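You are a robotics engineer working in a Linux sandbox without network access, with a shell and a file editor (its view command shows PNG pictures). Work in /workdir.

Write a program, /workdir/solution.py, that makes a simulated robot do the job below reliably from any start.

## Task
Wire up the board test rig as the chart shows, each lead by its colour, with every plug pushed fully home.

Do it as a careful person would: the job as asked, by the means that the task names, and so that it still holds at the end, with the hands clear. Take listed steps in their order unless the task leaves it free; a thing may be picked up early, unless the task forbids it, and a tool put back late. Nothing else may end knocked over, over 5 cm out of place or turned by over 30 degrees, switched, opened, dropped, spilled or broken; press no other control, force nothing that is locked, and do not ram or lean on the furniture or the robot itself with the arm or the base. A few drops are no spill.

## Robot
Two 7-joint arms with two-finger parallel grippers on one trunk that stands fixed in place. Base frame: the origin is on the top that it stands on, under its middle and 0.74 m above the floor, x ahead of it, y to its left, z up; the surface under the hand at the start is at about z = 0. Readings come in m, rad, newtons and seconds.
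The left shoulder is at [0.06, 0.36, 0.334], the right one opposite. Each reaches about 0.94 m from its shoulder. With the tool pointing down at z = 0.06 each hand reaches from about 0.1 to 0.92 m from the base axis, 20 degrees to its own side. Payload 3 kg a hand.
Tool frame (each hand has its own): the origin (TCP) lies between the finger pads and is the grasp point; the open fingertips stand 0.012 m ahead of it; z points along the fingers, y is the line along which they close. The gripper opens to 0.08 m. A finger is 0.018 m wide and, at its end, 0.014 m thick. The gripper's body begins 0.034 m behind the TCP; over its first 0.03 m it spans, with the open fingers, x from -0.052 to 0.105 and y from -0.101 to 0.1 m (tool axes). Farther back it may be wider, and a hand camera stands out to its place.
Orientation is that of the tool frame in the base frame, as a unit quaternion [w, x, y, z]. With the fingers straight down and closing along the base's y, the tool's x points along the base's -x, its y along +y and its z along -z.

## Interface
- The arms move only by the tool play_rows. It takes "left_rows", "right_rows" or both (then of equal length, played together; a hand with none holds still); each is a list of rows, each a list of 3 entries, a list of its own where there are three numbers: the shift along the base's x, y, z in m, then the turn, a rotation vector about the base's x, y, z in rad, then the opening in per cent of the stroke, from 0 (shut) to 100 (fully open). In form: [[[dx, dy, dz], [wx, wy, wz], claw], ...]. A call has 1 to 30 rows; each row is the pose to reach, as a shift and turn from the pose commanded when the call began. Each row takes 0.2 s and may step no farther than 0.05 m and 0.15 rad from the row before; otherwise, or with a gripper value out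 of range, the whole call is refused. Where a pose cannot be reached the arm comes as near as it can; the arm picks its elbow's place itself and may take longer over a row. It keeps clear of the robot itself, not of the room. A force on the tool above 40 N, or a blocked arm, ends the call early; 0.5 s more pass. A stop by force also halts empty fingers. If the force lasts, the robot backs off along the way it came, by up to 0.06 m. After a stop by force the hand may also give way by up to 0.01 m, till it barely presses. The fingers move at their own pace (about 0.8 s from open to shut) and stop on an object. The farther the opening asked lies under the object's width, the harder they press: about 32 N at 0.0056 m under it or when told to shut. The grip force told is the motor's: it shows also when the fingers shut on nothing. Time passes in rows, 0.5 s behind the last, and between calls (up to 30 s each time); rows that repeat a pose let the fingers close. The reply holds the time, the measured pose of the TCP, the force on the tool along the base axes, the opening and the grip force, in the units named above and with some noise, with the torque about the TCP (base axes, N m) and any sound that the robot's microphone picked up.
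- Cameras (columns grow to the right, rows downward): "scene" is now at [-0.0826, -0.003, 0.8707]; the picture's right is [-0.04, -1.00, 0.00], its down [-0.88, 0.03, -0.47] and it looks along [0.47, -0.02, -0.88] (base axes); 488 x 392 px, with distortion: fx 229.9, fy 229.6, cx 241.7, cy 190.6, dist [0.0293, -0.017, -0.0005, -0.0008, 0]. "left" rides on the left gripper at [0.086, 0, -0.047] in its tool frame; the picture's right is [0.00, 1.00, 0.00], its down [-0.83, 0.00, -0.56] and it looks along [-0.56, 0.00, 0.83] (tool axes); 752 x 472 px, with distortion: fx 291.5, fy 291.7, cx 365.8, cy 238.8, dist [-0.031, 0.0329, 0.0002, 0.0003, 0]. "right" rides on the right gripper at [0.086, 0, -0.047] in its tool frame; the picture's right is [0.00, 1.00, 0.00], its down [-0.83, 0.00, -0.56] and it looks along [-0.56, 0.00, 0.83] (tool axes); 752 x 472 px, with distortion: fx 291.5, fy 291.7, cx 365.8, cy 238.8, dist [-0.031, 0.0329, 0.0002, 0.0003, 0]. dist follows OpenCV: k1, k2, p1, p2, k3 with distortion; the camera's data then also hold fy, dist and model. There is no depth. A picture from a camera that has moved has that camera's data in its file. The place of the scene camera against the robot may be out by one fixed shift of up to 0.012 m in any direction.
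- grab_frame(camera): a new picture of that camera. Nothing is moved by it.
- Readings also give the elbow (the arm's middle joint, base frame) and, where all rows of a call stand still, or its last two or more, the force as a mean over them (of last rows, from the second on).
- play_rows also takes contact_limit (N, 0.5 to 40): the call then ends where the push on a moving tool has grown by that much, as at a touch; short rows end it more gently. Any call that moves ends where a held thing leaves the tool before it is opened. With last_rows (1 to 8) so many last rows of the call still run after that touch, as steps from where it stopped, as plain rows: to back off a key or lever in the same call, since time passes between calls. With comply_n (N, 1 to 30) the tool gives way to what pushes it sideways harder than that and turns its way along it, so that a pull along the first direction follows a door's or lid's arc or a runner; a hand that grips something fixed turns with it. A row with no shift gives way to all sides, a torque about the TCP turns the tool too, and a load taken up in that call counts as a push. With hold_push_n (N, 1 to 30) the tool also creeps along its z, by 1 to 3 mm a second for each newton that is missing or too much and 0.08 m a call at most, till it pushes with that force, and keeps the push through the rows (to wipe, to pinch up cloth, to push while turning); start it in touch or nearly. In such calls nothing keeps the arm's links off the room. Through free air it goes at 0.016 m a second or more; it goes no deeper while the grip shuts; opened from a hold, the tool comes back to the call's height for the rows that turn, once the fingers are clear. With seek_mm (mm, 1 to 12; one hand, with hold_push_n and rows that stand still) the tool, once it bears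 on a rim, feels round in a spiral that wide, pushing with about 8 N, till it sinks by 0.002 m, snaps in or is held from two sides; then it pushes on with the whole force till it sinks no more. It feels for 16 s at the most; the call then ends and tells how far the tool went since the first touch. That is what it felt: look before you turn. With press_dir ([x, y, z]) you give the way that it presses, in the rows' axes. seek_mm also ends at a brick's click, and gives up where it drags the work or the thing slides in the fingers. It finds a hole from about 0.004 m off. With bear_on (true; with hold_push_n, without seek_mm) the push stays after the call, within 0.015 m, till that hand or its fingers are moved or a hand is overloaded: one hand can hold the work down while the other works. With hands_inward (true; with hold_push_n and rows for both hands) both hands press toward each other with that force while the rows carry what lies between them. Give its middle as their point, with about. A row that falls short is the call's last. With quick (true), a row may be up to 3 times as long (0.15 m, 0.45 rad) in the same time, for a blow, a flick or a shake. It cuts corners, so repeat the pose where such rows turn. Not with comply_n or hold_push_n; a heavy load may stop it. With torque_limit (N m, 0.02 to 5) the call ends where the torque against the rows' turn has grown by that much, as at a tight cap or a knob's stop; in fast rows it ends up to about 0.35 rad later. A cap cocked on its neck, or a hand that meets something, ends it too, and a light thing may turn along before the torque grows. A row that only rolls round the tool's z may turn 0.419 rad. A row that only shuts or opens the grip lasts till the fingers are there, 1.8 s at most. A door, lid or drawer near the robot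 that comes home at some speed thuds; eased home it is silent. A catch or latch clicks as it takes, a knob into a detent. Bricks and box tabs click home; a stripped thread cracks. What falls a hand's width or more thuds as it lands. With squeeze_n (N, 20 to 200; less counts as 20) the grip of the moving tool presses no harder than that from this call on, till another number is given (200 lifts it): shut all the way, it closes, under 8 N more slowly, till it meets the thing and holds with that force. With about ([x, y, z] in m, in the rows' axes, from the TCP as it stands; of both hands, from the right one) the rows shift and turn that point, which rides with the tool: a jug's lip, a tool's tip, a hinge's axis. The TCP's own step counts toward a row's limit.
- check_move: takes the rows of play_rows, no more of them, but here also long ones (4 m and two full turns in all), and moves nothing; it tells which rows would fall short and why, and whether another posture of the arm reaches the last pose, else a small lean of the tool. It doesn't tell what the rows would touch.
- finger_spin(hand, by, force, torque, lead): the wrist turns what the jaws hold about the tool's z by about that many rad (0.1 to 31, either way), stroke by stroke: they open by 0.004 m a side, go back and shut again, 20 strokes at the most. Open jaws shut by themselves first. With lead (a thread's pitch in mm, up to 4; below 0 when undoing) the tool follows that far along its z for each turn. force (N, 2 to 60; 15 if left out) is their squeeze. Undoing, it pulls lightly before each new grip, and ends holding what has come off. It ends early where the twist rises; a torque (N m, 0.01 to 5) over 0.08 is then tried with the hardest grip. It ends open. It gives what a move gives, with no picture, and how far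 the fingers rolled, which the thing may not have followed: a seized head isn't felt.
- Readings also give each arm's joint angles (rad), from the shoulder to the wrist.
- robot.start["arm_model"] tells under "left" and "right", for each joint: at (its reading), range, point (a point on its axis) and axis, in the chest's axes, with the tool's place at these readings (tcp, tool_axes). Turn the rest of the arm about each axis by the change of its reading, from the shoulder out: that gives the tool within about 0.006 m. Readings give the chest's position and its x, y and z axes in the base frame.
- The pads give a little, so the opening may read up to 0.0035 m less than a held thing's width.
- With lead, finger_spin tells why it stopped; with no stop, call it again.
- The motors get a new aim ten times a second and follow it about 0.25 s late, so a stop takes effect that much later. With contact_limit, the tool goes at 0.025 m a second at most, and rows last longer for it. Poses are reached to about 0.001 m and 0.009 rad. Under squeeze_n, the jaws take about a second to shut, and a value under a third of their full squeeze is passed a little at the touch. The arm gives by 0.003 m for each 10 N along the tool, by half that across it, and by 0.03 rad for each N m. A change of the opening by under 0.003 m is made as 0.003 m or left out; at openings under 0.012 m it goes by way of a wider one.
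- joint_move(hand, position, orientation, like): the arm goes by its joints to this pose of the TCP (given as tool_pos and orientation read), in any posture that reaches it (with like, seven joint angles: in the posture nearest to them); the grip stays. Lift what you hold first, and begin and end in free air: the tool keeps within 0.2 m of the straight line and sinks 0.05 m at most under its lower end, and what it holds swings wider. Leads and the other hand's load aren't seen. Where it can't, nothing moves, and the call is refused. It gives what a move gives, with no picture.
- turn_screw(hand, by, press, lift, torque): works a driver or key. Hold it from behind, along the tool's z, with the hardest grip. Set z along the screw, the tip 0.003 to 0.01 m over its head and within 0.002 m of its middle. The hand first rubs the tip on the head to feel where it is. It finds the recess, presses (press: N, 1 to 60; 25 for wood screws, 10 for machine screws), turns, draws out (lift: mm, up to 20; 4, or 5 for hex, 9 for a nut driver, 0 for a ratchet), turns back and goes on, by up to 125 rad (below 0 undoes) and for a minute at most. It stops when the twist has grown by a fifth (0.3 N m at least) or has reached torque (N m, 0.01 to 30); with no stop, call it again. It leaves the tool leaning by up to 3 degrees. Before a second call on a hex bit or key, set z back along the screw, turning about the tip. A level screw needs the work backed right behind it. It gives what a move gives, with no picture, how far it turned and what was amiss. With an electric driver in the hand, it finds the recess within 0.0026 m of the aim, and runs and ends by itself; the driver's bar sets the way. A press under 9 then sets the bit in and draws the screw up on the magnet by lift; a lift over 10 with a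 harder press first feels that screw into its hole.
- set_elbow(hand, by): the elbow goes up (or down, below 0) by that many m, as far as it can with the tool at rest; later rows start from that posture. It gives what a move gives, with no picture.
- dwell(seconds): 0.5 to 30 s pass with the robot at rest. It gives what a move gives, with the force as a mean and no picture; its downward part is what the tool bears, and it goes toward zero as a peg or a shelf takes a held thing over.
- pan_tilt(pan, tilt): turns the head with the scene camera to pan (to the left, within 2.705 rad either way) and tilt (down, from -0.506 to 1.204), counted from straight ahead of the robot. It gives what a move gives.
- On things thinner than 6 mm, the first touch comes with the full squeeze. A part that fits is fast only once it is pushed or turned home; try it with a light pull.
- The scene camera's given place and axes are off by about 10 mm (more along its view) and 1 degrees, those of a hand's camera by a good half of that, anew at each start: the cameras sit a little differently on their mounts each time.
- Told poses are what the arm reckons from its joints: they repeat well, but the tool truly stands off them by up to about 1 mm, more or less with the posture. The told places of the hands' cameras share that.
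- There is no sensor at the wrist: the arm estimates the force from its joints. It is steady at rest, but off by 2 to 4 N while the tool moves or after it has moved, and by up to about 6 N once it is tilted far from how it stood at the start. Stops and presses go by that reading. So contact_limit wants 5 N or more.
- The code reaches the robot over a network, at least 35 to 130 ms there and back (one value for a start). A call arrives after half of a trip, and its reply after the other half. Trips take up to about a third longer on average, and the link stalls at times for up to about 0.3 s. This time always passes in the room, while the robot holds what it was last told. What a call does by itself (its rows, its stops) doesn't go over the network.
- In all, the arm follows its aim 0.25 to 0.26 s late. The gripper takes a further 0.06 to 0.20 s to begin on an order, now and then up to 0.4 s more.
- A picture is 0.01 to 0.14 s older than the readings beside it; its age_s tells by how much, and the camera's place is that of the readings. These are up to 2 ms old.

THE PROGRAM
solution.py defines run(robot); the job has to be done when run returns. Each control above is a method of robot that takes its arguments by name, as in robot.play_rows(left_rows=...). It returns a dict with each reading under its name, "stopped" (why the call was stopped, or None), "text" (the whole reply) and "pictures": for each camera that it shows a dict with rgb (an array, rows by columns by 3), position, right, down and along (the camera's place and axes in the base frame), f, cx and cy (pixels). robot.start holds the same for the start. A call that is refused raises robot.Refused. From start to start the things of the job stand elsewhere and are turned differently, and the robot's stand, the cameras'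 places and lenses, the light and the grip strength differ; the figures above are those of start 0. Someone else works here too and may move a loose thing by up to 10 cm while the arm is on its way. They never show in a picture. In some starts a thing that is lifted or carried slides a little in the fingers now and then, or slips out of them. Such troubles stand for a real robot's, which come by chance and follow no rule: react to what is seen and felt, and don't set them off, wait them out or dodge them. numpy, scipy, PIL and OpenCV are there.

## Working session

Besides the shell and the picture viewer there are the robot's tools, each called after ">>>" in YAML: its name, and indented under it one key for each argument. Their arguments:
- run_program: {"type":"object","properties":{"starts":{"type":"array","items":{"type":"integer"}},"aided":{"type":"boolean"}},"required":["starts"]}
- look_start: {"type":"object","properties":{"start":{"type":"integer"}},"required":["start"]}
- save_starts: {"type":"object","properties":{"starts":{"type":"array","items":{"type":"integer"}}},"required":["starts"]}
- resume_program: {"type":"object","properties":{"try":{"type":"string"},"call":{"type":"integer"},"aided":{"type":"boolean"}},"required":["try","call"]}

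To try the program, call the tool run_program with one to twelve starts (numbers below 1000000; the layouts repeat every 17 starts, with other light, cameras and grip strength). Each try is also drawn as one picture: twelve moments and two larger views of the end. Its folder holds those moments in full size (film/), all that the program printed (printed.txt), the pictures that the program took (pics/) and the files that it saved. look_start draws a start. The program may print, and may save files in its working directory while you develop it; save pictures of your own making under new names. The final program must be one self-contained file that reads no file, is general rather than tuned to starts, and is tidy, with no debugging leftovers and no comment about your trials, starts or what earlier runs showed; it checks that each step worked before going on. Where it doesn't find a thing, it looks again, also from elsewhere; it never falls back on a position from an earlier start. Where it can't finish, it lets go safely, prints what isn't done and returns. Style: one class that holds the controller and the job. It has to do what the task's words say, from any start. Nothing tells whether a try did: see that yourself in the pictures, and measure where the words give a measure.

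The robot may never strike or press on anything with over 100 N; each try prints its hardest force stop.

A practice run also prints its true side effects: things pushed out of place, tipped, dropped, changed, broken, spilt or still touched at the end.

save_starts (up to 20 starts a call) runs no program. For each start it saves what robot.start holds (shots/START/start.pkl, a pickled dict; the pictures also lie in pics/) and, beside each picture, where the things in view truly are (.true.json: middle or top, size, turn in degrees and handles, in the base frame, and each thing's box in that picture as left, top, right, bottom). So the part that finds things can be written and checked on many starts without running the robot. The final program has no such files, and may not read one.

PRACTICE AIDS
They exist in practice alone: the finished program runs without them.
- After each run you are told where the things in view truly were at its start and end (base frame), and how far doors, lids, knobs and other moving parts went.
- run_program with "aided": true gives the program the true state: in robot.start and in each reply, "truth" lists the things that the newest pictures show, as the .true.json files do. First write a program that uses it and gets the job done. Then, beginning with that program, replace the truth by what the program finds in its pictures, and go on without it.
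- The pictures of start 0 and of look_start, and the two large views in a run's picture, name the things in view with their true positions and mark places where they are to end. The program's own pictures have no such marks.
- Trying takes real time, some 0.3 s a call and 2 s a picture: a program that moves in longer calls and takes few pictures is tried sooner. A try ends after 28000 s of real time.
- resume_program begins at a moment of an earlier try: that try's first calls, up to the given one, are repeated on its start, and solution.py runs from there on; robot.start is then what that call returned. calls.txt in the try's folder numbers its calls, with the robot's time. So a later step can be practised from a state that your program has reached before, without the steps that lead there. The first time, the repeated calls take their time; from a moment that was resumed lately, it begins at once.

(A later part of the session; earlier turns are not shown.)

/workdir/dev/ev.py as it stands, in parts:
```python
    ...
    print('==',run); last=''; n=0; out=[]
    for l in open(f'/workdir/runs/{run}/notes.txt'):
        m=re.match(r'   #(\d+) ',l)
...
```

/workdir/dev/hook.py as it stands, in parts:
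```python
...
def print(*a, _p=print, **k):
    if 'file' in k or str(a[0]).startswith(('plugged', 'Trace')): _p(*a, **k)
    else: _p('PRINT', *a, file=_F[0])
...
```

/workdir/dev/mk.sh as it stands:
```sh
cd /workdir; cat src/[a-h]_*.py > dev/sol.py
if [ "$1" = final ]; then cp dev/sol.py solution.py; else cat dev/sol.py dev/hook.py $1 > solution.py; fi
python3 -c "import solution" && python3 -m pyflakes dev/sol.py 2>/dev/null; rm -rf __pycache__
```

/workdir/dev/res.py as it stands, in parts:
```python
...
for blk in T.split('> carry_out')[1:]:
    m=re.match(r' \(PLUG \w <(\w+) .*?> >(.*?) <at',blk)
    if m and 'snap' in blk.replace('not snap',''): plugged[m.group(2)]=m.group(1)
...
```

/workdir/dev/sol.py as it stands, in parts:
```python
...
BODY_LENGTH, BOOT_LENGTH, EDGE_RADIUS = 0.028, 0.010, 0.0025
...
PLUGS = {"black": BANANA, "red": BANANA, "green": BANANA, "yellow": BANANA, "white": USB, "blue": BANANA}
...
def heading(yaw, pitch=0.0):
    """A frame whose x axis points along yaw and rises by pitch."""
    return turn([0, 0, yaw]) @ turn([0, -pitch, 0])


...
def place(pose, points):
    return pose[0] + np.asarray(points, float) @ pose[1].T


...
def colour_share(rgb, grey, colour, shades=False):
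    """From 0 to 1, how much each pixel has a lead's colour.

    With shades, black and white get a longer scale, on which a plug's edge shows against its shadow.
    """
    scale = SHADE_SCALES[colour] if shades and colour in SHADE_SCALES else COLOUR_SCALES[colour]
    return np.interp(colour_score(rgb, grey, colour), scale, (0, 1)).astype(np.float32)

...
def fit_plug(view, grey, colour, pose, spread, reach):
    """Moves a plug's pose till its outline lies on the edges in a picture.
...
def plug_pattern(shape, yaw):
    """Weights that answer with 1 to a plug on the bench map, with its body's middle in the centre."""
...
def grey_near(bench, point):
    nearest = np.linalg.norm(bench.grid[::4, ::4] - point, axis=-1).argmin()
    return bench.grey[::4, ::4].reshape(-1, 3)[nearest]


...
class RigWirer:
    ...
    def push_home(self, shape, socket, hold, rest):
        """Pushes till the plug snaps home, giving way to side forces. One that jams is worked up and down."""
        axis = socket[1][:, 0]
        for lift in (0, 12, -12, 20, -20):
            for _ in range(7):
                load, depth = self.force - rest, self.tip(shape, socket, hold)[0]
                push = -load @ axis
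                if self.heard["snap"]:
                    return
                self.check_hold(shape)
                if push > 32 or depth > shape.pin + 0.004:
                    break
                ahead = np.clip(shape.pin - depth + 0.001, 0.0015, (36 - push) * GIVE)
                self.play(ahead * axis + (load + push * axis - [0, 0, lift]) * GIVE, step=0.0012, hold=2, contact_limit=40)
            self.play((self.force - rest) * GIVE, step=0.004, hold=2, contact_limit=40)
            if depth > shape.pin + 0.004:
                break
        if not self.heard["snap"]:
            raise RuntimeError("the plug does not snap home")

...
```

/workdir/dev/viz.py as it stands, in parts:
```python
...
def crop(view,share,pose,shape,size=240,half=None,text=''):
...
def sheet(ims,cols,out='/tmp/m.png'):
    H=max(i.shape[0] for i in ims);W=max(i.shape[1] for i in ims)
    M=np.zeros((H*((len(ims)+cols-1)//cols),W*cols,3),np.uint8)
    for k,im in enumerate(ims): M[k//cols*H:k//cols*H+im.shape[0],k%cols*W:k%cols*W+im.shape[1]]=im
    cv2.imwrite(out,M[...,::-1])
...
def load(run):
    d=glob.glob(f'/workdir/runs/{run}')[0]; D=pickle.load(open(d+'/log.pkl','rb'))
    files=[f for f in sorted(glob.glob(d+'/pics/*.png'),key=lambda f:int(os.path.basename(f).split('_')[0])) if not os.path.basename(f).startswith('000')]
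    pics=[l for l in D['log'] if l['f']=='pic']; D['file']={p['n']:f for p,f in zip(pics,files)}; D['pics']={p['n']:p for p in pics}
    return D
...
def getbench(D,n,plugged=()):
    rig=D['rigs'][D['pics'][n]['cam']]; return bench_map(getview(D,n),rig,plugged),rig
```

```bash
cd /workdir; cut -c1-220 runs/023_start18/notes.txt | head -70; echo; grep -n -A40 '   #12[2-9] ' runs/022_start31/notes.txt | cut -c1-330 | head -75
```

```text
   #1 play_ r t652 [  0.8  -0.3 -26.1] -> [346.4 109.6  35.1] F [ 1.1 -1.3  2.3] g20.3 q    
   #2 play_ r t654 [ -0.2  -0.3 -16.9] -> [346.5 109.3  18. ] F [ 1.8 -1.2  1.2] g20.3 q    
   #3 play_ r t655 [0. 0. 0.] -> [346.5 109.3  17.9] F [ 1.9 -1.2  1.2] g11.5 q    
   #4 play_ r t656 [0. 0. 0.] -> [346.5 109.3  17.9] F [ 1.9 -1.2  1.2] g11.5 q    
   #5 PIC
   #6 play_ r t658 [ 0.  0. -2.] -> [346.7 109.5  18. ] F [ 0.9 -2.8  6.3] g11.5 q    
   #7 PIC
   #8 play_ r t660 [ 0.  0. -2.] -> [346.5 109.5  17.6] F [ 0.9 -2.6 10. ] g11.2 q    
   #9 PIC
   #10 play_ r t661 [ 0.  0. -2.] -> [346.3 109.6  17.5] F [ 0.5 -3.1 12.3] g11.2 q    
   #11 PIC
   #12 play_ r t663 [ 0.  0. -2.] -> [345.6 109.6  16. ] F [-0.6 -4.5 16.1] g11.2 q    
   #13 PIC
   #14 play_ r t665 [ 0.  0. 30.] -> [346.3 108.8  40.2] F [ 2.1 -2.1  1.1] g11.2 q    
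   #15 PIC
   #16 play_ r t668 [  0.   0. -30.] -> [346.4 108.9  15.9] F [ 1.6 -2.1  1.4] g11.2 q   STOP stopped in row 10 (right hand): the force on the tool changed by as much as was asked; the commanded pose now lies on the row'
   #17 play_ r t669 [0. 0. 0.] -> [346.4 108.9  15.8] F [ 1.8 -2.   0.9] g21.1 q    
   #18 PIC
   #19 play_ r t670 [-0.2  0.4 19.4] -> [346.4 109.4  35.5] F [ 0.7 -2.4  1.1] g21.1 q    
   #20 play_ r t672 [ -0.2  -0.1 -15.8] -> [345.5 109.6  19.4] F [ 1.5 -1.3  1. ] g21.1 q    
   #21 play_ r t674 [0. 0. 0.] -> [345.5 109.5  19.3] F [ 1.7 -1.3  0.9] g11.1 q    
   #22 play_ r t675 [0. 0. 0.] -> [345.5 109.5  19.3] F [ 1.8 -1.3  0.9] g11.1 q    
   #23 PIC
   #24 play_ r t677 [ 0.  0. -2.] -> [345.5 109.7  19.2] F [ 0.9 -2.9  5.8] g11.1 q    
   #25 PIC
   #26 play_ r t678 [ 0.  0. -2.] -> [345.7 110.   19.2] F [-0.  -4.8 10.9] g11.1 q    
   #27 PIC
   #28 play_ r t680 [ 0.  0. -2.] -> [345.8 110.2  19. ] F [-0.5 -4.1 14.5] g11.1 q    
   #29 PIC
   #30 play_ r t681 [ 0.  0. -2.] -> [345.6 110.   17.5] F [-1.1 -4.8 15.5] g11.1 q    
   #31 PIC
   #32 play_ r t684 [ 0.  0. 30.] -> [345.6 109.4  41.3] F [ 1.1 -1.9  0.7] g11.1 q    
   #33 PIC
   #34 play_ r t686 [  0.   0. -30.] -> [345.5 109.7  17.8] F [ 0.5 -1.   2.7] g11.1 q   STOP stopped in row 10 (right hand): the force on the tool changed by as much as was asked; the commanded pose now lies on the row'
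   #35 play_ r t688 [0. 0. 0.] -> [345.5 109.7  17.7] F [ 0.7 -0.6  1.8] g21.1 q    
   #36 PIC
   #37 play_ r t689 [ 0.7 -0.4 17.5] -> [346.2 108.4  34.3] F [ 0.6 -0.4  2.2] g21.1 q    
   #38 play_ r t691 [  0.    0.9 -14.6] -> [346.4 110.   20.5] F [ 1.8 -0.8  2. ] g21.1 q    
   #39 play_ r t692 [0. 0. 0.] -> [346.4 110.   20.5] F [ 1.7 -0.8  2. ] g11.5 q    
   #40 play_ r t694 [0. 0. 0.] -> [346.4 110.   20.5] F [ 1.8 -0.8  2.1] g11.5 q    
   #41 PIC
   #42 play_ r t695 [ 0.  0. -2.] -> [346.3 110.2  20.2] F [ 1.1 -2.3  6.4] g11.5 q    
   #43 PIC
   #44 play_ r t697 [ 0.  0. -2.] -> [345.9 110.2  19.1] F [ 0.2 -3.2  7.7] g11.4 q    
   #45 PIC
   #46 play_ r t698 [ 0.  0. -2.] -> [346.3 110.7  17.2] F [-0.9 -2.5  8.4] g11.4 q    
   #47 PIC
   #48 play_ r t700 [ 0.  0. -2.] -> [345.7 110.5  15.6] F [ 0.3 -1.4  8.4] g11.4 q    
   #49 PIC
   #50 play_ r t702 [ 0.  0. 30.] -> [346.8 109.7  42.8] F [ 1.7 -0.7  0.9] g10.9 q    
   #51 PIC
   #52 play_ r t705 [  0.   0. -30.] -> [347.  110.2  15.6] F [ 1.9 -0.2  1.1] g10.9 q   STOP stopped in row 10 (right hand): the force on the tool changed by as much as was asked; the commanded pose now lies on the row'
   #53 play_ r t706 [0. 0. 0.] -> [347.  110.1  15.5] F [ 1.8 -0.3  0.7] g21.0 q    
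   #54 PIC

172:   #122 play_ l t235 [ 0.   0.  79.2] -> [ 324.7 -200.7   94.4] F [-0.4 -0.6  0.5] g14.8 q [ 1.6  0.6 -0.5  2.1  0.1  0.4  0.9]   
173-> aim (<white [ 333.1 -203.9    5.6] yaw -17 c1.88>, jig USB, [-17.7  -0.   15.7] e[ 180.   -14.4 -180. ])
174:   #123 play_ l t237 [19.8 -4.9  0.9] -> [ 343.9 -205.1   95.4] F [-0.8  1.  -0.8] g14.8 q [ 1.6  0.6 -0.5  2.   0.1  0.5  1. ]   
175:   #124 play_ l t238 [10.5 -3.   0.4] -> [ 354.8 -208.5   95.5] F [-1.1  1.7  0.1] g14.8 q [ 1.6  0.7 -0.5  1.9  0.1  0.5  1.1]   
176:   #125 play_ l t239 [ 22.6   0.4 -16.7] -> [ 378.  -207.7   78.6] F [-1.8  1.  -0.7] g14.8 q    
177:   #126 PIC
178-= socket_offset [-0.   0.2 -0.6]
179-= aim [ 419.3 -189.8   39.4] e[0.  0.  0.1]
180-  truth [(array([ 386., -207.,   68.]), 0.0, 90), (array([ 321., -243.,    5.]), -16.0, 90)]
181-> enter (_, [ 419.3 -189.8   39.4] e[0.  0.  0.1], [-17.7  -0.   15.7] e[ 180.   -14.4 -180. ])
182:   #127 play_ l t240 [ 2.3 17.9 -4.4] -> [ 379.8 -190.1   75.3] F [-0.1 -0.7  0.2] g14.8 q    
183:   #128 play_ l t241 [  2.5   0.3 -25.1] -> [ 382.3 -189.9   49.2] F [-0.8  1.1  0.1] g14.8 q    
184:   #129 play_ l t242 [2.  0.1 1. ] -> [ 384.6 -190.3   50.2] F [-1.3  1.2 -0.4] g14.8 q    
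185-   #130 play_ l t245 [10.5  0.   0. ] -> [ 390.9 -190.3   50.8] F [-9.8  2.   0.6] g14.8 q    
186-   #131 play_ l t246 [-3. -0. -0.] -> [ 390.9 -190.2   50.8] F [-2.9 -0.6 -1.4] g14.8 q    
187-   #132 play_ l t263 [0. 0. 0.] -> [ 393.3 -191.    51.6] F [-8.2  1.4 -0.2] g14.8 q    clock: 262.9
188-left_tool_pos: [0.3933, -0.191, 0.0516]
189-left_orientation: [0.112, -0.017, 0.994, 0.0]
190-left_force: [-6.9, -1.2, -4.7]
191-left_mean force: [-8.2, 1.39, -0.25]
192-left_ft_torque: [-0.1, 0.16, -0.14]
193-left_finger_gap: 0.0148
194-left_finger_force: 43.9
195-left_joint angles: [1.497, 0.744, -0.449, 1.904, 
196-   #133 play_ l t264 [-5. -0. -0.] -> [ 393.2 -190.9   51.8] F [ 3.8 -3.5 -6.7] g14.8 q    
197-   #134 play_ l t265 [-8.9  1.1  3.4] -> [ 383.1 -189.6   58.4] F [ 1.4  0.9 -0.1] g14.8 q    
198-   #135 play_ l t268 [10.5  0.   0. ] -> [ 388.9 -190.2   58.5] F [-9.8  3.1  1.5] g14.8 q    
199-   #136 play_ l t269 [-3. -0. -0.] -> [ 388.9 -190.1   58.4] F [-3.2  0.6 -0.1] g14.8 q    
200-   #137 play_ l t278 [0. 0. 0.] -> [ 392.2 -189.5   57.7] F [-7.8  0.3  0.2] g14.8 q   STOP stopped in row 4 (left hand): it sank and bears again, or is held from two sides; the commanded pose is now the measured one clock: 277.9
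201-left_tool_pos: [0.3922, -0.1895, 0.0577]
202-left_orientation: [0.114, 0.012, 0.993, -0.004]
203-left_force: [-1.2, 1.8, -0.2]
204-left_mean force: [-7.77, 0.31, 0.21]
205-left_ft_torque: [-0.06, -0.07, -0.01]
206-left_finger_gap: 0.0148
207-left_finger_force: 44.5
208-left_joint angles: [1.482, 0.716, -0.433, 1.9
209-= enter [1410.  930. -120.]
210-> level (_, [ 419.3 -189.8   39.4] e[0.  0.  0.1], [-17.7  -0.   15.7] e[ 180.   -14.4 -180. ], [1410.  930. -120.])
211-   #138 play_ l t279 [-1.4 -0.1  0. ] -> [ 391.6 -189.1   57.6] F [ 0.8  1.6 -0.1] g14.8 q    
212-   #139 play_ l t281 [ -4.6  -0.  -10.6] -> [ 386.2 -189.5   46.7] F [-0.7  0.7 -1.5] g14.8 q    
213-> push_home (_, [ 419.3 -189.8   39.4] e[0.  0.  0.1], [-17.7  -0.   15.7] e[ 180.   -14.4 -180. ], [1410.  930. -120.])
214-   #140 play_ l t284 [10.2 -0.1 -0.4] -> [ 388.1 -190.    46.3] F [-21.2   5.5   0.6] g14.8 q    
215-   #141 play_ l t285 [4.  1.4 0.2] -> [ 388.3 -190.1   46.1] F [-27.8   5.5  -1.3] g14.8 q    
216-   #142 play_ l t287 [ 2.   1.4 -0.3] -> [ 388.4 -190.    46.2] F [-31.1   2.7  -2.2] g14.8 q    
217-   #143 play_ l t288 [-9.7  0.5 -0.6] -> [ 388.3 -189.7   46. ] F [-10.2  -5.   -3. ] g14.8 q    
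218-   #144 play_ l t291 [ 7.3 -1.8 -4.5] -> [ 389.7 -190.1   42. ] F [-24.9   3.5   0.2] g14.8 q    
219-   #145 play_ l t293 [ 2.9  0.8 -3.5] -> [ 391.8 -190.1   37.3] F [-26.    4.4  -2.1] g14.8 q    
220-   #146 play_ l t295 [ 2.6  1.1 -4.2] -> [ 393.9 -189.8   33.7] F [-26.2   2.7   0.1] g14.8 q    
221-   #147 play_ l t297 [ 2.5  0.5 -3.5] -> [ 396.6 -189.7   31.3] F [-25.9  -0.    0.5] g15.0 q    
222-   #148 play_ l t298 [ 1.5 -0.3 -3.4] -> [ 398.5 -190.    29.2] F [-25.7   1.3   4.1] g15.0 q    
223-   #149 play_ l t300 [ 1.5  0.1 -2.3] -> [ 400.2 -190.2   27.6] F [-24.7   1.6   5.9] g14.8 q    
224-   #150 play_ l t301 [ 1.5  0.2 -1.8] -> [ 400.9 -190.    27. ] F [-26.7   3.6   9.8] g14.8 q    
```

```bash
cd /workdir; cat dev/t54.py; python3 dev/t54.py '022*' | cut -c1-260 | head -80; cat dev/t62.py
```

```text
import re,glob,numpy as np,sys
def nums(s): return [float(x) for x in re.findall(r'-?\d+\.?\d*',s)]
for d in sorted(glob.glob('/workdir/runs/'+sys.argv[1])):
    T=open(d+'/notes.txt').read()
    for blk in T.split('> carry_out')[1:]:
        if '> enter' not in blk: continue
        usb='white' in blk[:40]
        m=re.search(r'-> (\[.*?\]) F.*\n   #\d+ PIC\n(?:= socket.*\n)?= aim (\[.*?\]).*\n(?:  truth (.*)\n)?> enter \(_, .*?, (\[.*?\]) e(\[.*?\])',blk)
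        if not m: continue
        tool,sock=[np.array(nums(m.group(k))) for k in (1,2)]
        ts=[nums(x) for x in (m.group(3) or '').split('array')[1:]]; ts=[t for t in ts if t[2]>55 and abs(t[1]-tool[1])<6]
        b=blk[blk.find('> enter'):]; b=re.split(r'> (?:next_step|let_go|inspect|locate)',b)[0]
        calls=re.findall(r'#(\d+) play_ \w t\d+ (\[.*?\]) -> (\[.*?\]) F (\[.*?\]) g(\S+) q(.*)',b)
        st=np.array(nums(calls[2][2])); f0=nums(calls[2][3])[0]; s=''
        if ts:
            c=np.array(ts[0][:3]); yaw=np.radians(ts[0][3]); pit=np.radians(ts[0][4]-90)
            tip=c+(23.5 if usb else 26)*np.array([np.cos(pit)*np.cos(yaw),np.cos(pit)*np.sin(yaw),np.sin(pit)]); off=(tip+st-tool-sock)
            s=f"p{ts[0][4]-90:+.0f} off {off[0]+5:+.1f} {off[1]:+.1f} {off[2]:+.1f}"
        seq=[]
        for c in calls[3:]:
            seq.append(f"{nums(c[2])[0]-st[0]-5:.1f}/{f0-nums(c[3])[0]:.0f}{'S' if 'sank' in c[5] or 'felt' in c[5] else '!' if 'STOP' in c[5] else ''}")
            if 'snap' in c[5]: seq.append('snap'); break
        print(d[-7:],'#'+calls[3][0],'U' if usb else 'B','g'+calls[3][4],s,' '.join(seq[:12]),'FAIL' if '!!' in b else '')
start20 #120 B g10.8 p+0 off -0.4 +0.6 +0.5 5.9/2 13.3/11 14.4/11 snap 
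start20 #150 B g10.8 p-1 off +0.2 +0.5 +0.0 7.4/2 13.1/8 14.4/8 snap 
start20 #287 U g14.6 p+0 off +2.3 -0.1 -0.4 1.5/11 1.5/4 2.8/8S 2.9/19 7.2/20 snap 
start20 #318 U g14.8 p+0 off -1.3 -0.6 +0.6 4.7/5 6.9/14 10.4/14 snap 
start20 #357 B g11.0 p+0 off +0.3 +0.3 -0.8 7.1/2 12.1/7 14.4/7 snap 
start20 #404 B g12.3 p-1 off -3.0 +1.3 +1.8 7.2/3 12.3/10 13.3/14 13.7/18 14.4/20 18.2/17 snap 
start20 #438 B g10.8 p+1 off -0.1 +0.5 +1.6 4.8/5 10.5/18 15.1/15 snap 
start20 #529 B g10.8 p+0 off +0.5 +0.3 +0.2 5.8/7 10.9/19 15.0/18 snap 
start20 #557 B g10.8 p+0 off -34.5 -25.1 -0.1 7.9/1 13.6/7 14.7/9 15.1/10 16.6/10 18.9/10 snap 
start20 #614 B g11.0 p+1 off +2.0 +2.5 +1.3 6.1/6 8.9/21 13.2/22 snap 
start20 #641 B g10.8 p+0 off -0.3 +0.1 -0.1 7.1/5 12.7/15 15.3/14 snap 
start20 #673 B g11.0 p+0 off -50.1 -9.6 +1.3 5.8/8 10.7/18 15.3/19 snap 
start31 #130 U g14.8 p+0 off +1.8 +0.2 +0.2 1.3/8 1.3/2 3.7/7 3.6/-5 -6.5/-3 -0.7/8 -0.7/2 2.6/6S 2.0/-2 -3.4/-1 -1.5/20 -1.3/26 FAIL
start31 #194 U g15.6 p+23 off -1.6 -4.2 +16.8 0.2/1! -2.9/-1 3.5/7 2.0/0 -4.5/-1 3.9/3 3.9/3 1.5/-0 8.9/1 8.9/6 8.9/7 9.4/10 FAIL
start31 #256 U g15.8 p+23 off -1.8 -5.9 +16.8 0.4/1! -2.7/-1 0.5/7 -0.7/-1 -5.9/0 0.5/9 0.5/4 0.5/8 -0.2/-1 -5.8/-0 0.5/10 0.5/3 FAIL
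start31 #313 U g15.8 p+22 off +0.3 -4.9 +15.8 -1.3/1! -3.5/0 -0.9/8 -1.9/0 -5.6/-0 -1.1/0! -4.4/-1 -1.2/8 -2.5/-0 -4.8/1 -0.9/1! -3.8/-0 FAIL
start31 #534 B g10.8 p+0 off -1.3 +0.0 -0.5 7.0/4 13.2/9 snap 
start31 #563 B g10.8 p+0 off +0.3 +0.7 -1.0 7.5/4 12.5/13 14.1/15 snap 
start31 #605 B g10.8 p+3 off -56.5 +0.8 +2.8 6.3/4 12.8/15 13.9/21 14.4/25 16.9/21 18.3/21 snap 
start31 #637 B g10.8 p-1 off -2.2 +0.1 -0.8 6.2/4 10.6/12 14.6/16 snap 
start31 #671 B g11.6 p+0 off -52.7 -0.4 +1.0 6.5/3 10.1/15 14.2/19 snap 
start31 #736 B g12.0 p+0 off -52.6 -0.1 +4.0 1.4/0! -1.8/0 8.8/8S 9.6/17 14.6/23 snap 
start31 #798 B g12.2 p-5 off -1.9 -0.8 +0.1 6.4/9 8.2/27 8.5/34 8.7/1 11.2/17 16.0/18 snap 
start31 #850 B g11.6 p+0 off +1.6 -0.3 +0.5 6.9/4 13.2/10 snap 
start31 #894 B g10.8  6.5/7 11.1/18 16.1/19 snap 
start31 #922 B g10.8  6.7/7 11.7/18 16.8/17 snap 
start31 #997 U g14.6 p+12 off -3.4 +0.6 +7.4 4.3/2 4.4/18 4.7/28 5.9/30 6.3/30 7.6/31 7.9/34 7.8/14 8.2/23 8.9/27 9.9/26 12.0/25 FAIL
start31 #1053 U g14.8 p+0 off -0.9 +0.6 +0.1 3.8/9 10.0/13 snap 
start35 #70 U g14.9 p+0 off +0.2 +0.5 +0.1 4.1/8 9.3/12 snap 
start35 #94 U g14.9 p+0 off -0.2 -0.2 +0.8 4.3/7 9.6/12 snap 
start35 #181 B g10.9 p+0 off -0.0 +0.9 +0.6 5.1/8 9.7/16 14.5/15 snap 
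start35 #213 B g10.7 p+0 off +4.8 +1.4 +1.0 5.7/8 10.4/21 snap 
start35 #298 B g10.9 p+0 off +0.2 -0.4 +0.9 7.0/3 13.4/11 snap 
start35 #324 B g10.9 p+0 off +1.8 -0.6 +0.2 5.3/7 5.3/0 9.5/7S snap 
start35 #354 B g12.6 p-1 off +3.3 +0.4 +0.9 5.0/7 4.9/-2 6.4/7 5.7/-7 -7.3/-2 -2.4/-1! -5.7/-2 4.9/7S 7.1/17 12.1/16 snap 
start35 #391 B g10.9 p+0 off -1.1 -0.2 -0.6 7.6/2 13.5/8 14.9/8 snap 
start35 #427 B g10.9 p+0 off -2.4 -0.6 +0.3 6.6/5 11.8/15 14.7/18 15.8/18 snap 
start35 #456 B g10.9 p+0 off -6.4 -13.0 -0.5 6.2/4 11.9/13 15.4/12 snap 
start35 #487 B g10.9  7.0/4 13.0/10 14.6/11 snap 
start35 #517 B g10.6  6.0/4 11.4/15 15.7/13 snap 
start63 #120 B g10.8 p+0 off -1.5 -0.1 +0.3 7.3/4 14.2/11 snap 
start63 #144 B g10.8 p+0 off -0.5 +0.0 +0.0 6.1/6 12.5/17 14.2/16 snap 
start63 #238 B g10.8 p+0 off -2.9 +0.9 +1.4 6.6/9 11.8/17 15.6/17 snap 
start63 #265 B g10.8 p+0 off -36.2 -25.2 +0.2 6.5/6 12.9/14 14.5/14 15.4/14 snap 
start63 #296 B g10.8 p+0 off -1.1 +0.6 +0.9 6.0/7 11.3/20 15.2/19 snap 
start63 #325 B g10.8 p+0 off -1.6 +1.0 +0.5 6.5/10 10.6/19 15.6/21 snap 
start63 #407 U g14.9 p+0 off +0.9 +0.4 -0.1 2.3/1! -1.0/0 4.3/9S 6.6/15 8.3/19 snap 
start63 #434 U g14.9 p+0 off -0.8 +0.4 +0.2 3.5/6 6.5/14 10.5/15 snap 
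start63 #464 B g11.0  3.3/1! 0.9/-1 8.3/9S 8.3/-2 5.0/0 9.3/20 9.3/32 9.4/35 9.4/4 11.1/19 15.8/17 snap 
start63 #495 B g10.8  6.2/6 10.0/22 14.0/22 snap 
start63 #523 B g11.0 p-9 off -3.8 -0.3 -2.0 4.5/11! 1.5/-2 8.8/7S 8.8/-4 7.7/-4 9.8/7 11.0/19 11.7/25 11.7/32 11.7/35 11.8/5 11.8/15 
start63 #562 B g10.8 p+0 off -1.2 +0.7 +0.2 5.6/5 10.7/16 15.1/16 snap 
import re,glob,numpy as np,sys
def nums(s): return [float(x) for x in re.findall(r'-?\d+\.?\d*',s)]
for d in sorted(glob.glob('/workdir/runs/0[12]*')):
    if int(d.split('/')[-1][:3])<13: continue
    T=open(d+'/notes.txt').read()
    for blk in T.split('> carry_out')[1:]:
        if '> enter' not in blk: continue
        tr=re.findall(r'\n  truth (.*)',blk)
        if len(tr)<2: continue
        h=re.search(r'<(\w+) \[(.*?)\] yaw',blk); p=np.array(nums(h.group(2)))
        a=[nums(x) for x in tr[0].split('array')[1:]]; a=[t for t in a if np.linalg.norm(np.array(t[:2])-p[:2])<12]
        b=[nums(x) for x in tr[1].split('array')[1:]]; b=[t for t in b if t[2]>55]
        if b and abs(b[0][4]-90)>3 or a and abs(a[0][4]-90)>3:
            f=re.search(r'= fit .*?-> (.*)',blk)
            print(d[-11:],re.search(r'#\d+',blk).group(0),h.group(1),re.search(r'yaw \S+ tilt \S+ b.*?>',blk).group(0),'bench',a and (a[0][2],a[0][4]-90),'hand',b and b[0][4]-90,re.sub(r'\s+',' ',f.group(1)) if f else '','FAIL' if '!!' in blk.split('> locate')[0] else '')
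```

```bash
cd /workdir; cat dev/viz.py; cat src/d_cam.py; grep -n 'look_down\|locate\|PIC' runs/022_start31/notes.txt | sed -n '/#1060/,/#1100/p' | cut -c1-200 | tail -32
```

```text
import sys; sys.path.insert(0,'/workdir/dev')
from sol import *
def crop(view,share,pose,shape,size=240,half=None,text=''):
    c=project(view,place(pose,[-0.014,0,0])); d=within(view.pose,place(pose,[-0.014,0,0]))[2]
    half=half or 0.03*291/d; k=size/(2*half)
    M=np.array([[-k,0,size/2+k*c[0]],[0,-k,size/2+k*c[1]]])
    a=cv2.warpAffine(view.rgb,M,(size,size),flags=cv2.INTER_CUBIC); a=np.clip(a*(120/max(np.median(view.rgb),40)),0,255).astype(np.uint8)
    b=cv2.warpAffine((share*255).astype(np.uint8),M,(size,size),flags=cv2.INTER_LINEAR); b=np.dstack([b]*3)
    pts,_=outline(view,pose,shape)
    for p in np.r_[project(view,place(pose,pts)),project(view,place(pose,[[shape.pin,0,0]]))]:
        q=M@np.r_[p,1]
        cv2.circle(b,(int(q[0]*8),int(q[1]*8)),8,(255,0,255),-1,cv2.LINE_AA,3); cv2.circle(a,(int(q[0]*8),int(q[1]*8)),4,(0,255,255),-1,cv2.LINE_AA,3)
    cv2.putText(a,text,(2,12),0,0.4,(255,0,255),1)
    return np.hstack([a,b])
def sheet(ims,cols,out='/tmp/m.png'):
    H=max(i.shape[0] for i in ims);W=max(i.shape[1] for i in ims)
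    M=np.zeros((H*((len(ims)+cols-1)//cols),W*cols,3),np.uint8)
    for k,im in enumerate(ims): M[k//cols*H:k//cols*H+im.shape[0],k%cols*W:k%cols*W+im.shape[1]]=im
    cv2.imwrite(out,M[...,::-1])
import pickle,glob,os
np.set_printoptions(precision=1,suppress=True,linewidth=200)
def load(run):
    d=glob.glob(f'/workdir/runs/{run}')[0]; D=pickle.load(open(d+'/log.pkl','rb'))
    files=[f for f in sorted(glob.glob(d+'/pics/*.png'),key=lambda f:int(os.path.basename(f).split('_')[0])) if not os.path.basename(f).startswith('000')]
    pics=[l for l in D['log'] if l['f']=='pic']; D['file']={p['n']:f for p,f in zip(pics,files)}; D['pics']={p['n']:p for p in pics}
    return D
def getview(D,n):
    p=D['pics'][n]; pic=dict(p['pic'],rgb=cv2.imread(D['file'][n])[...,::-1].copy()); h=p['cam']
    return make_view(pic,D['nominal'][h],D['error'][h]) if h!='scene' else make_view(pic)
def getbench(D,n,plugged=()):
    rig=D['rigs'][D['pics'][n]['cam']]; return bench_map(getview(D,n),rig,plugged),rig

# ---------------------------------------------------------------- cameras

def told_pose(picture):
    axes = np.array([picture["right"], picture["down"], picture["along"]], float).T
    return np.array(picture["position"], float), Rotation.from_matrix(axes).as_matrix()


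def make_view(picture, nominal=(np.zeros(3), np.eye(3)), error=np.zeros(6)):
    """A picture with the poses of its camera and of the tool that carries it at nominal, off by error."""
    told = told_pose(picture)
    lens = np.array([[picture["f"], 0, picture["cx"]], [0, picture["fy"], picture["cy"]], [0, 0, 1]])
    return SimpleNamespace(rgb=picture["rgb"], lens=lens, dist=np.array(picture["dist"], float),
                           pose=compose(told, (error[:3], turn(error[3:]))), tool=compose(told, invert(nominal)))


def project(view, points):
    local = within(view.pose, points)
    x, y = np.moveaxis(np.clip(local[..., :2] / np.maximum(local[..., 2:], 1e-4), -3, 3), -1, 0)
    k1, k2, p1, p2, k3 = view.dist
    r2 = np.minimum(x * x + y * y, 3.0)
    gain = 1 + r2 * (k1 + r2 * (k2 + r2 * k3))
    u = x * gain + 2 * p1 * x * y + p2 * (r2 + 2 * x * x)
    v = y * gain + 2 * p2 * x * y + p1 * (r2 + 2 * y * y)
    return np.stack([u, v], -1) * np.diag(view.lens)[:2] + view.lens[:2, 2]


def in_picture(view, pixels, margin=2):
    return ((pixels > margin) & (pixels < np.array(view.rgb.shape[1::-1]) - 1 - margin)).all(-1)


def sample(image, pixels, how=cv2.INTER_LINEAR):
    return cv2.remap(image, pixels.astype(np.float32), None, how, borderMode=cv2.BORDER_REPLICATE)


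def plane_grid(corner, across, down, width, height):
    return corner + np.arange(width)[None, :, None] * across + np.arange(height)[:, None, None] * down


def colour_score(rgb, grey, colour):
    """How far each pixel differs toward a lead's colour from grey, the bench's colour in that light."""
    r, g, b = np.moveaxis(np.log((rgb + 4.0) / (grey + 4.0)), -1, 0)
    if colour == "black":
        return -np.maximum(np.maximum(r, g), b)
    if colour == "white":
        return np.minimum(np.minimum(r, g), b)
    if colour == "yellow":
        return np.minimum(r, g) - b
    own, first, second = {"red": (r, g, b), "green": (g, r, b), "blue": (b, r, g)}[colour]
    return own - np.maximum(first, second)


def colour_share(rgb, grey, colour, shades=False):
    """From 0 to 1, how much each pixel has a lead's colour.

    With shades, black and white get a longer scale, on which a plug's edge shows against its shadow.
    """
    scale = SHADE_SCALES[colour] if shades and colour in SHADE_SCALES else COLOUR_SCALES[colour]
    return np.interp(colour_score(rgb, grey, colour), scale, (0, 1)).astype(np.float32)
```

```bash
cd /workdir; sh dev/mk.sh; awk '/#1056 /,0' runs/022_start31/notes.txt | grep 'PIC\|look_down\|locate\|PRINT' | cut -c1-200 | head -50
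```

```text
> locate (white)
   #1061 PIC
= look_down 
   #1064 PIC
= look_down <white [ 330.  -152.3    5.4] yaw 12 c1.03>
   #1067 PIC
= look_down 
   #1071 PIC
= look_down <white [ 328.7 -144.5    5.4] yaw -170 c1.45>
   #1074 PIC
= look_down 
   #1077 PIC
= look_down 
   #1079 PIC
= look_down <white [ 328.4 -145.     6.8] yaw 11 c1.55>
   #1081 PIC
= look_down 
   #1083 PIC
= look_down 
   #1085 PIC
= look_down 
   #1087 PIC
= look_down 
   #1095 PIC
= look_down 
   #1098 PIC
= look_down 
   #1101 PIC
= look_down 
   #1108 PIC
= look_down <white [ 327.3 -145.6    5.4] yaw -169 c1.15>
   #1111 PIC
= look_down 
   #1115 PIC
= look_down 
!! locate LookupError('no loose plug was found')
PRINT The white lead has to wait: no loose plug was found
   #1118 PIC
= look_down <white [ 328.2 -144.5    6.5] yaw 11 c1.48>
   #1120 PIC
= look_down <white [ 328.2 -144.7    6.4] yaw 11 c1.55>
   #1122 PIC
= look_down <white [ 327.4 -144.4    5. ] yaw 11 c1.36>
   #1124 PIC
= look_down 
   #1126 PIC
= look_down <white [ 326.7 -145.4    4.3] yaw 14 c1.10>
   #1128 PIC
= look_down <white [ 327.6 -145.2    4.3] yaw 6 c1.16>
   #1130 PIC
```

```bash
cd /workdir; cat > dev/t70.py <<'E'
from viz import *
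D=load('022_start31'); ims=[]
P={k:v for k,v in D['plugged'].items()}
for n in (1061,1064,1067,1071,1074,1079,1081,1108,1111,1118,1124):
    b,rig=getbench(D,n,P); colour='white'; shape=PLUGS[colour]
    share = colour_share(b.rgb, b.grey, colour) * b.seen
    yaws = np.arange(36) * np.pi / 18
    ans = np.array([cv2.filter2D(share, -1, plug_pattern(shape, yaw), borderType=cv2.BORDER_CONSTANT) for yaw in yaws])
    mid=np.array([0.3284,-0.145,0.005]); d=np.linalg.norm(b.grid-mid,axis=-1); r,c=np.unravel_index(d.argmin(),d.shape)
    sc=ans.max(0)[d<0.008].max()
    rot=heading(np.radians(11)); pose,fits=fit_plug(b.view,grey_near(b,mid),colour,(mid+rot[:,0]*0.014,rot),[0.004, 0.004, 0.001, 0.02, 0.02, 0.2], 5.0)
    print(n,round(float(sc),2),fits.sum(),len(fits),b.inner[r,c])
    ims.append(crop(b.view,colour_share(b.view.rgb,grey_near(b,mid),colour),pose,shape,size=200,text=f'{n} {sc:.2f} {fits.sum()}/{len(fits)}'))
sheet(ims,3)
E
cd dev; python3 t70.py
```

```text
1061 0.39 46 65 1
1064 0.47 33 66 1
1067 0.36 33 65 1
1071 0.56 63 66 1
1074 0.38 42 65 1
1079 0.59 63 66 1
1081 0.39 43 65 1
1108 0.46 52 66 1
1111 0.39 42 65 1
1118 0.53 63 66 1
1124 0.41 36 66 1
```

View /tmp/m.png

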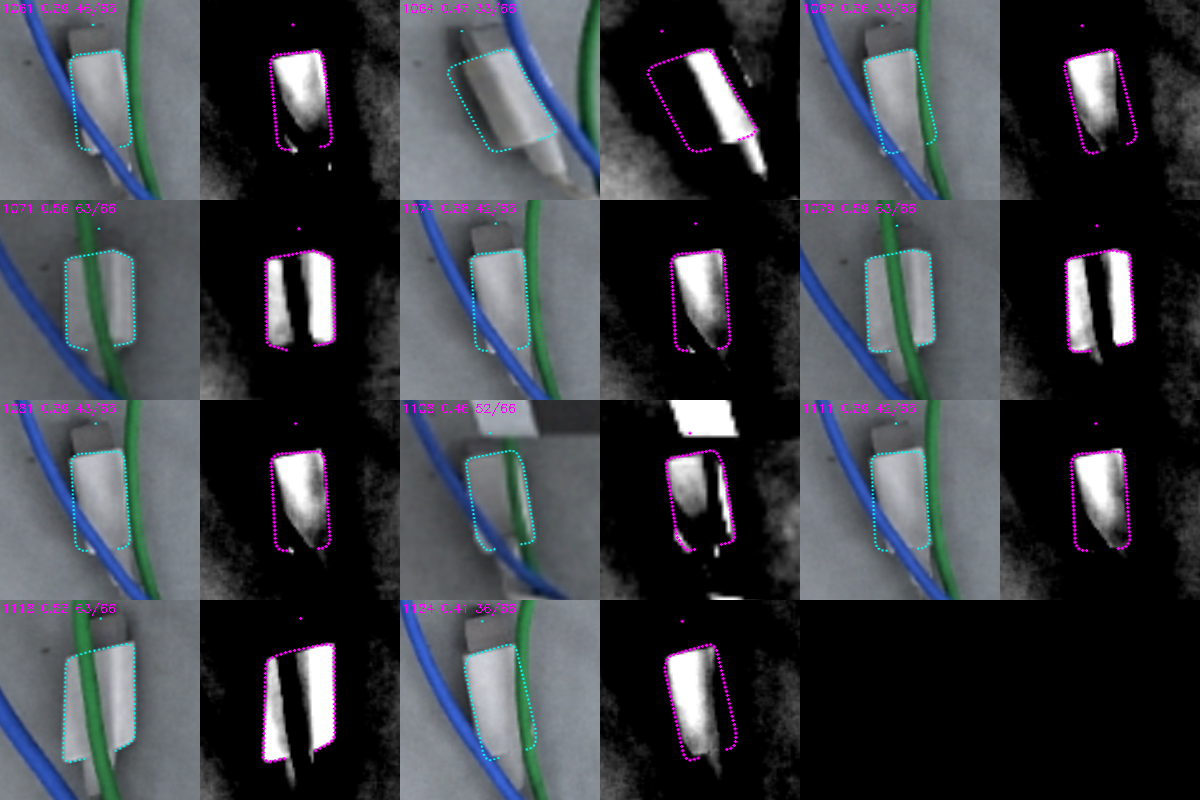

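```bash
cd /workdir; cat > dev/t71.py <<'E'
from viz import *
import re,sys
from multiprocessing import Pool
def job(run):
    D=load(run); out=[]; T=open(f'/workdir/runs/{run}/notes.txt').read()
    for l in D['log']:
        if l['f']!='look_down' or l['n']%2: continue
        n=l['n']; P={}
        for blk in T[:T.index('   #%d '%n)].split('> carry_out')[1:]:
            m=re.match(r' \(PLUG \w <(\w+) .*?> >(.*?) <at',blk)
            if m and 'snap' in blk.replace('not snap',''): P[m.group(2)]=m.group(1)
        bench,rig=getbench(D,n,P)
        for colour in PLUGS:
            if list(P.values()).count(colour)==2: continue
            shape=PLUGS[colour]
            share = colour_share(bench.rgb, bench.grey, colour) * bench.seen
            yaws = np.arange(36) * np.pi / 18
            answers = np.array([cv2.filter2D(share, -1, plug_pattern(shape, yaw), borderType=cv2.BORDER_CONSTANT) for yaw in yaws])
            best, plugs = answers.max(0) * bench.inner, []
            for _ in range(5):
                row, column = np.unravel_index(best.argmax(), best.shape); score = best[row, column]
                if score<0.28: break
                cv2.circle(best, (int(column), int(row)), 11, 0, -1)
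                middle = np.r_[bench.grid[row, column, :2], shape.half_height]
                rotation = rig[1] @ heading(yaws[answers[:, row, column].argmax()])
                pose, fits = fit_plug(bench.view, grey_near(bench, middle), colour,(middle + rotation[:, 0] * BODY_LENGTH / 2, rotation),[0.004, 0.004, 0.001, 0.02, 0.02, 0.2], 5.0)
                middle = place(pose, [-BODY_LENGTH / 2, 0, 0]); fr=fits.sum()/max(len(fits),50)
                if fr>0.5 and all(np.linalg.norm(middle-o)>0.011 for o in plugs):
                    plugs.append(middle)
                    if score<0.45 and len(plugs)<=2-list(P.values()).count(colour):
                        out.append((fr,crop(bench.view,colour_share(bench.view.rgb,grey_near(bench,middle),colour),pose,shape,size=130,text=f'{colour[:3]} {score:.2f} {fr:.2f}')[:,:130],run,n))
    return out
runs=[os.path.basename(d) for d in sorted(glob.glob('/workdir/runs/01[678]*')+glob.glob('/workdir/runs/022*'))]
with Pool(2) as p: R=sum(p.map(job,runs),[])
R.sort(key=lambda r:-r[0]); print(len(R),len(runs)); sheet([r[1] for r in R[:80]],10)
E
cd dev; time timeout 570 python3 t71.py
```

```text
25 15
real	4m35.064s
user	8m37.330s
sys	0m2.403s
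```

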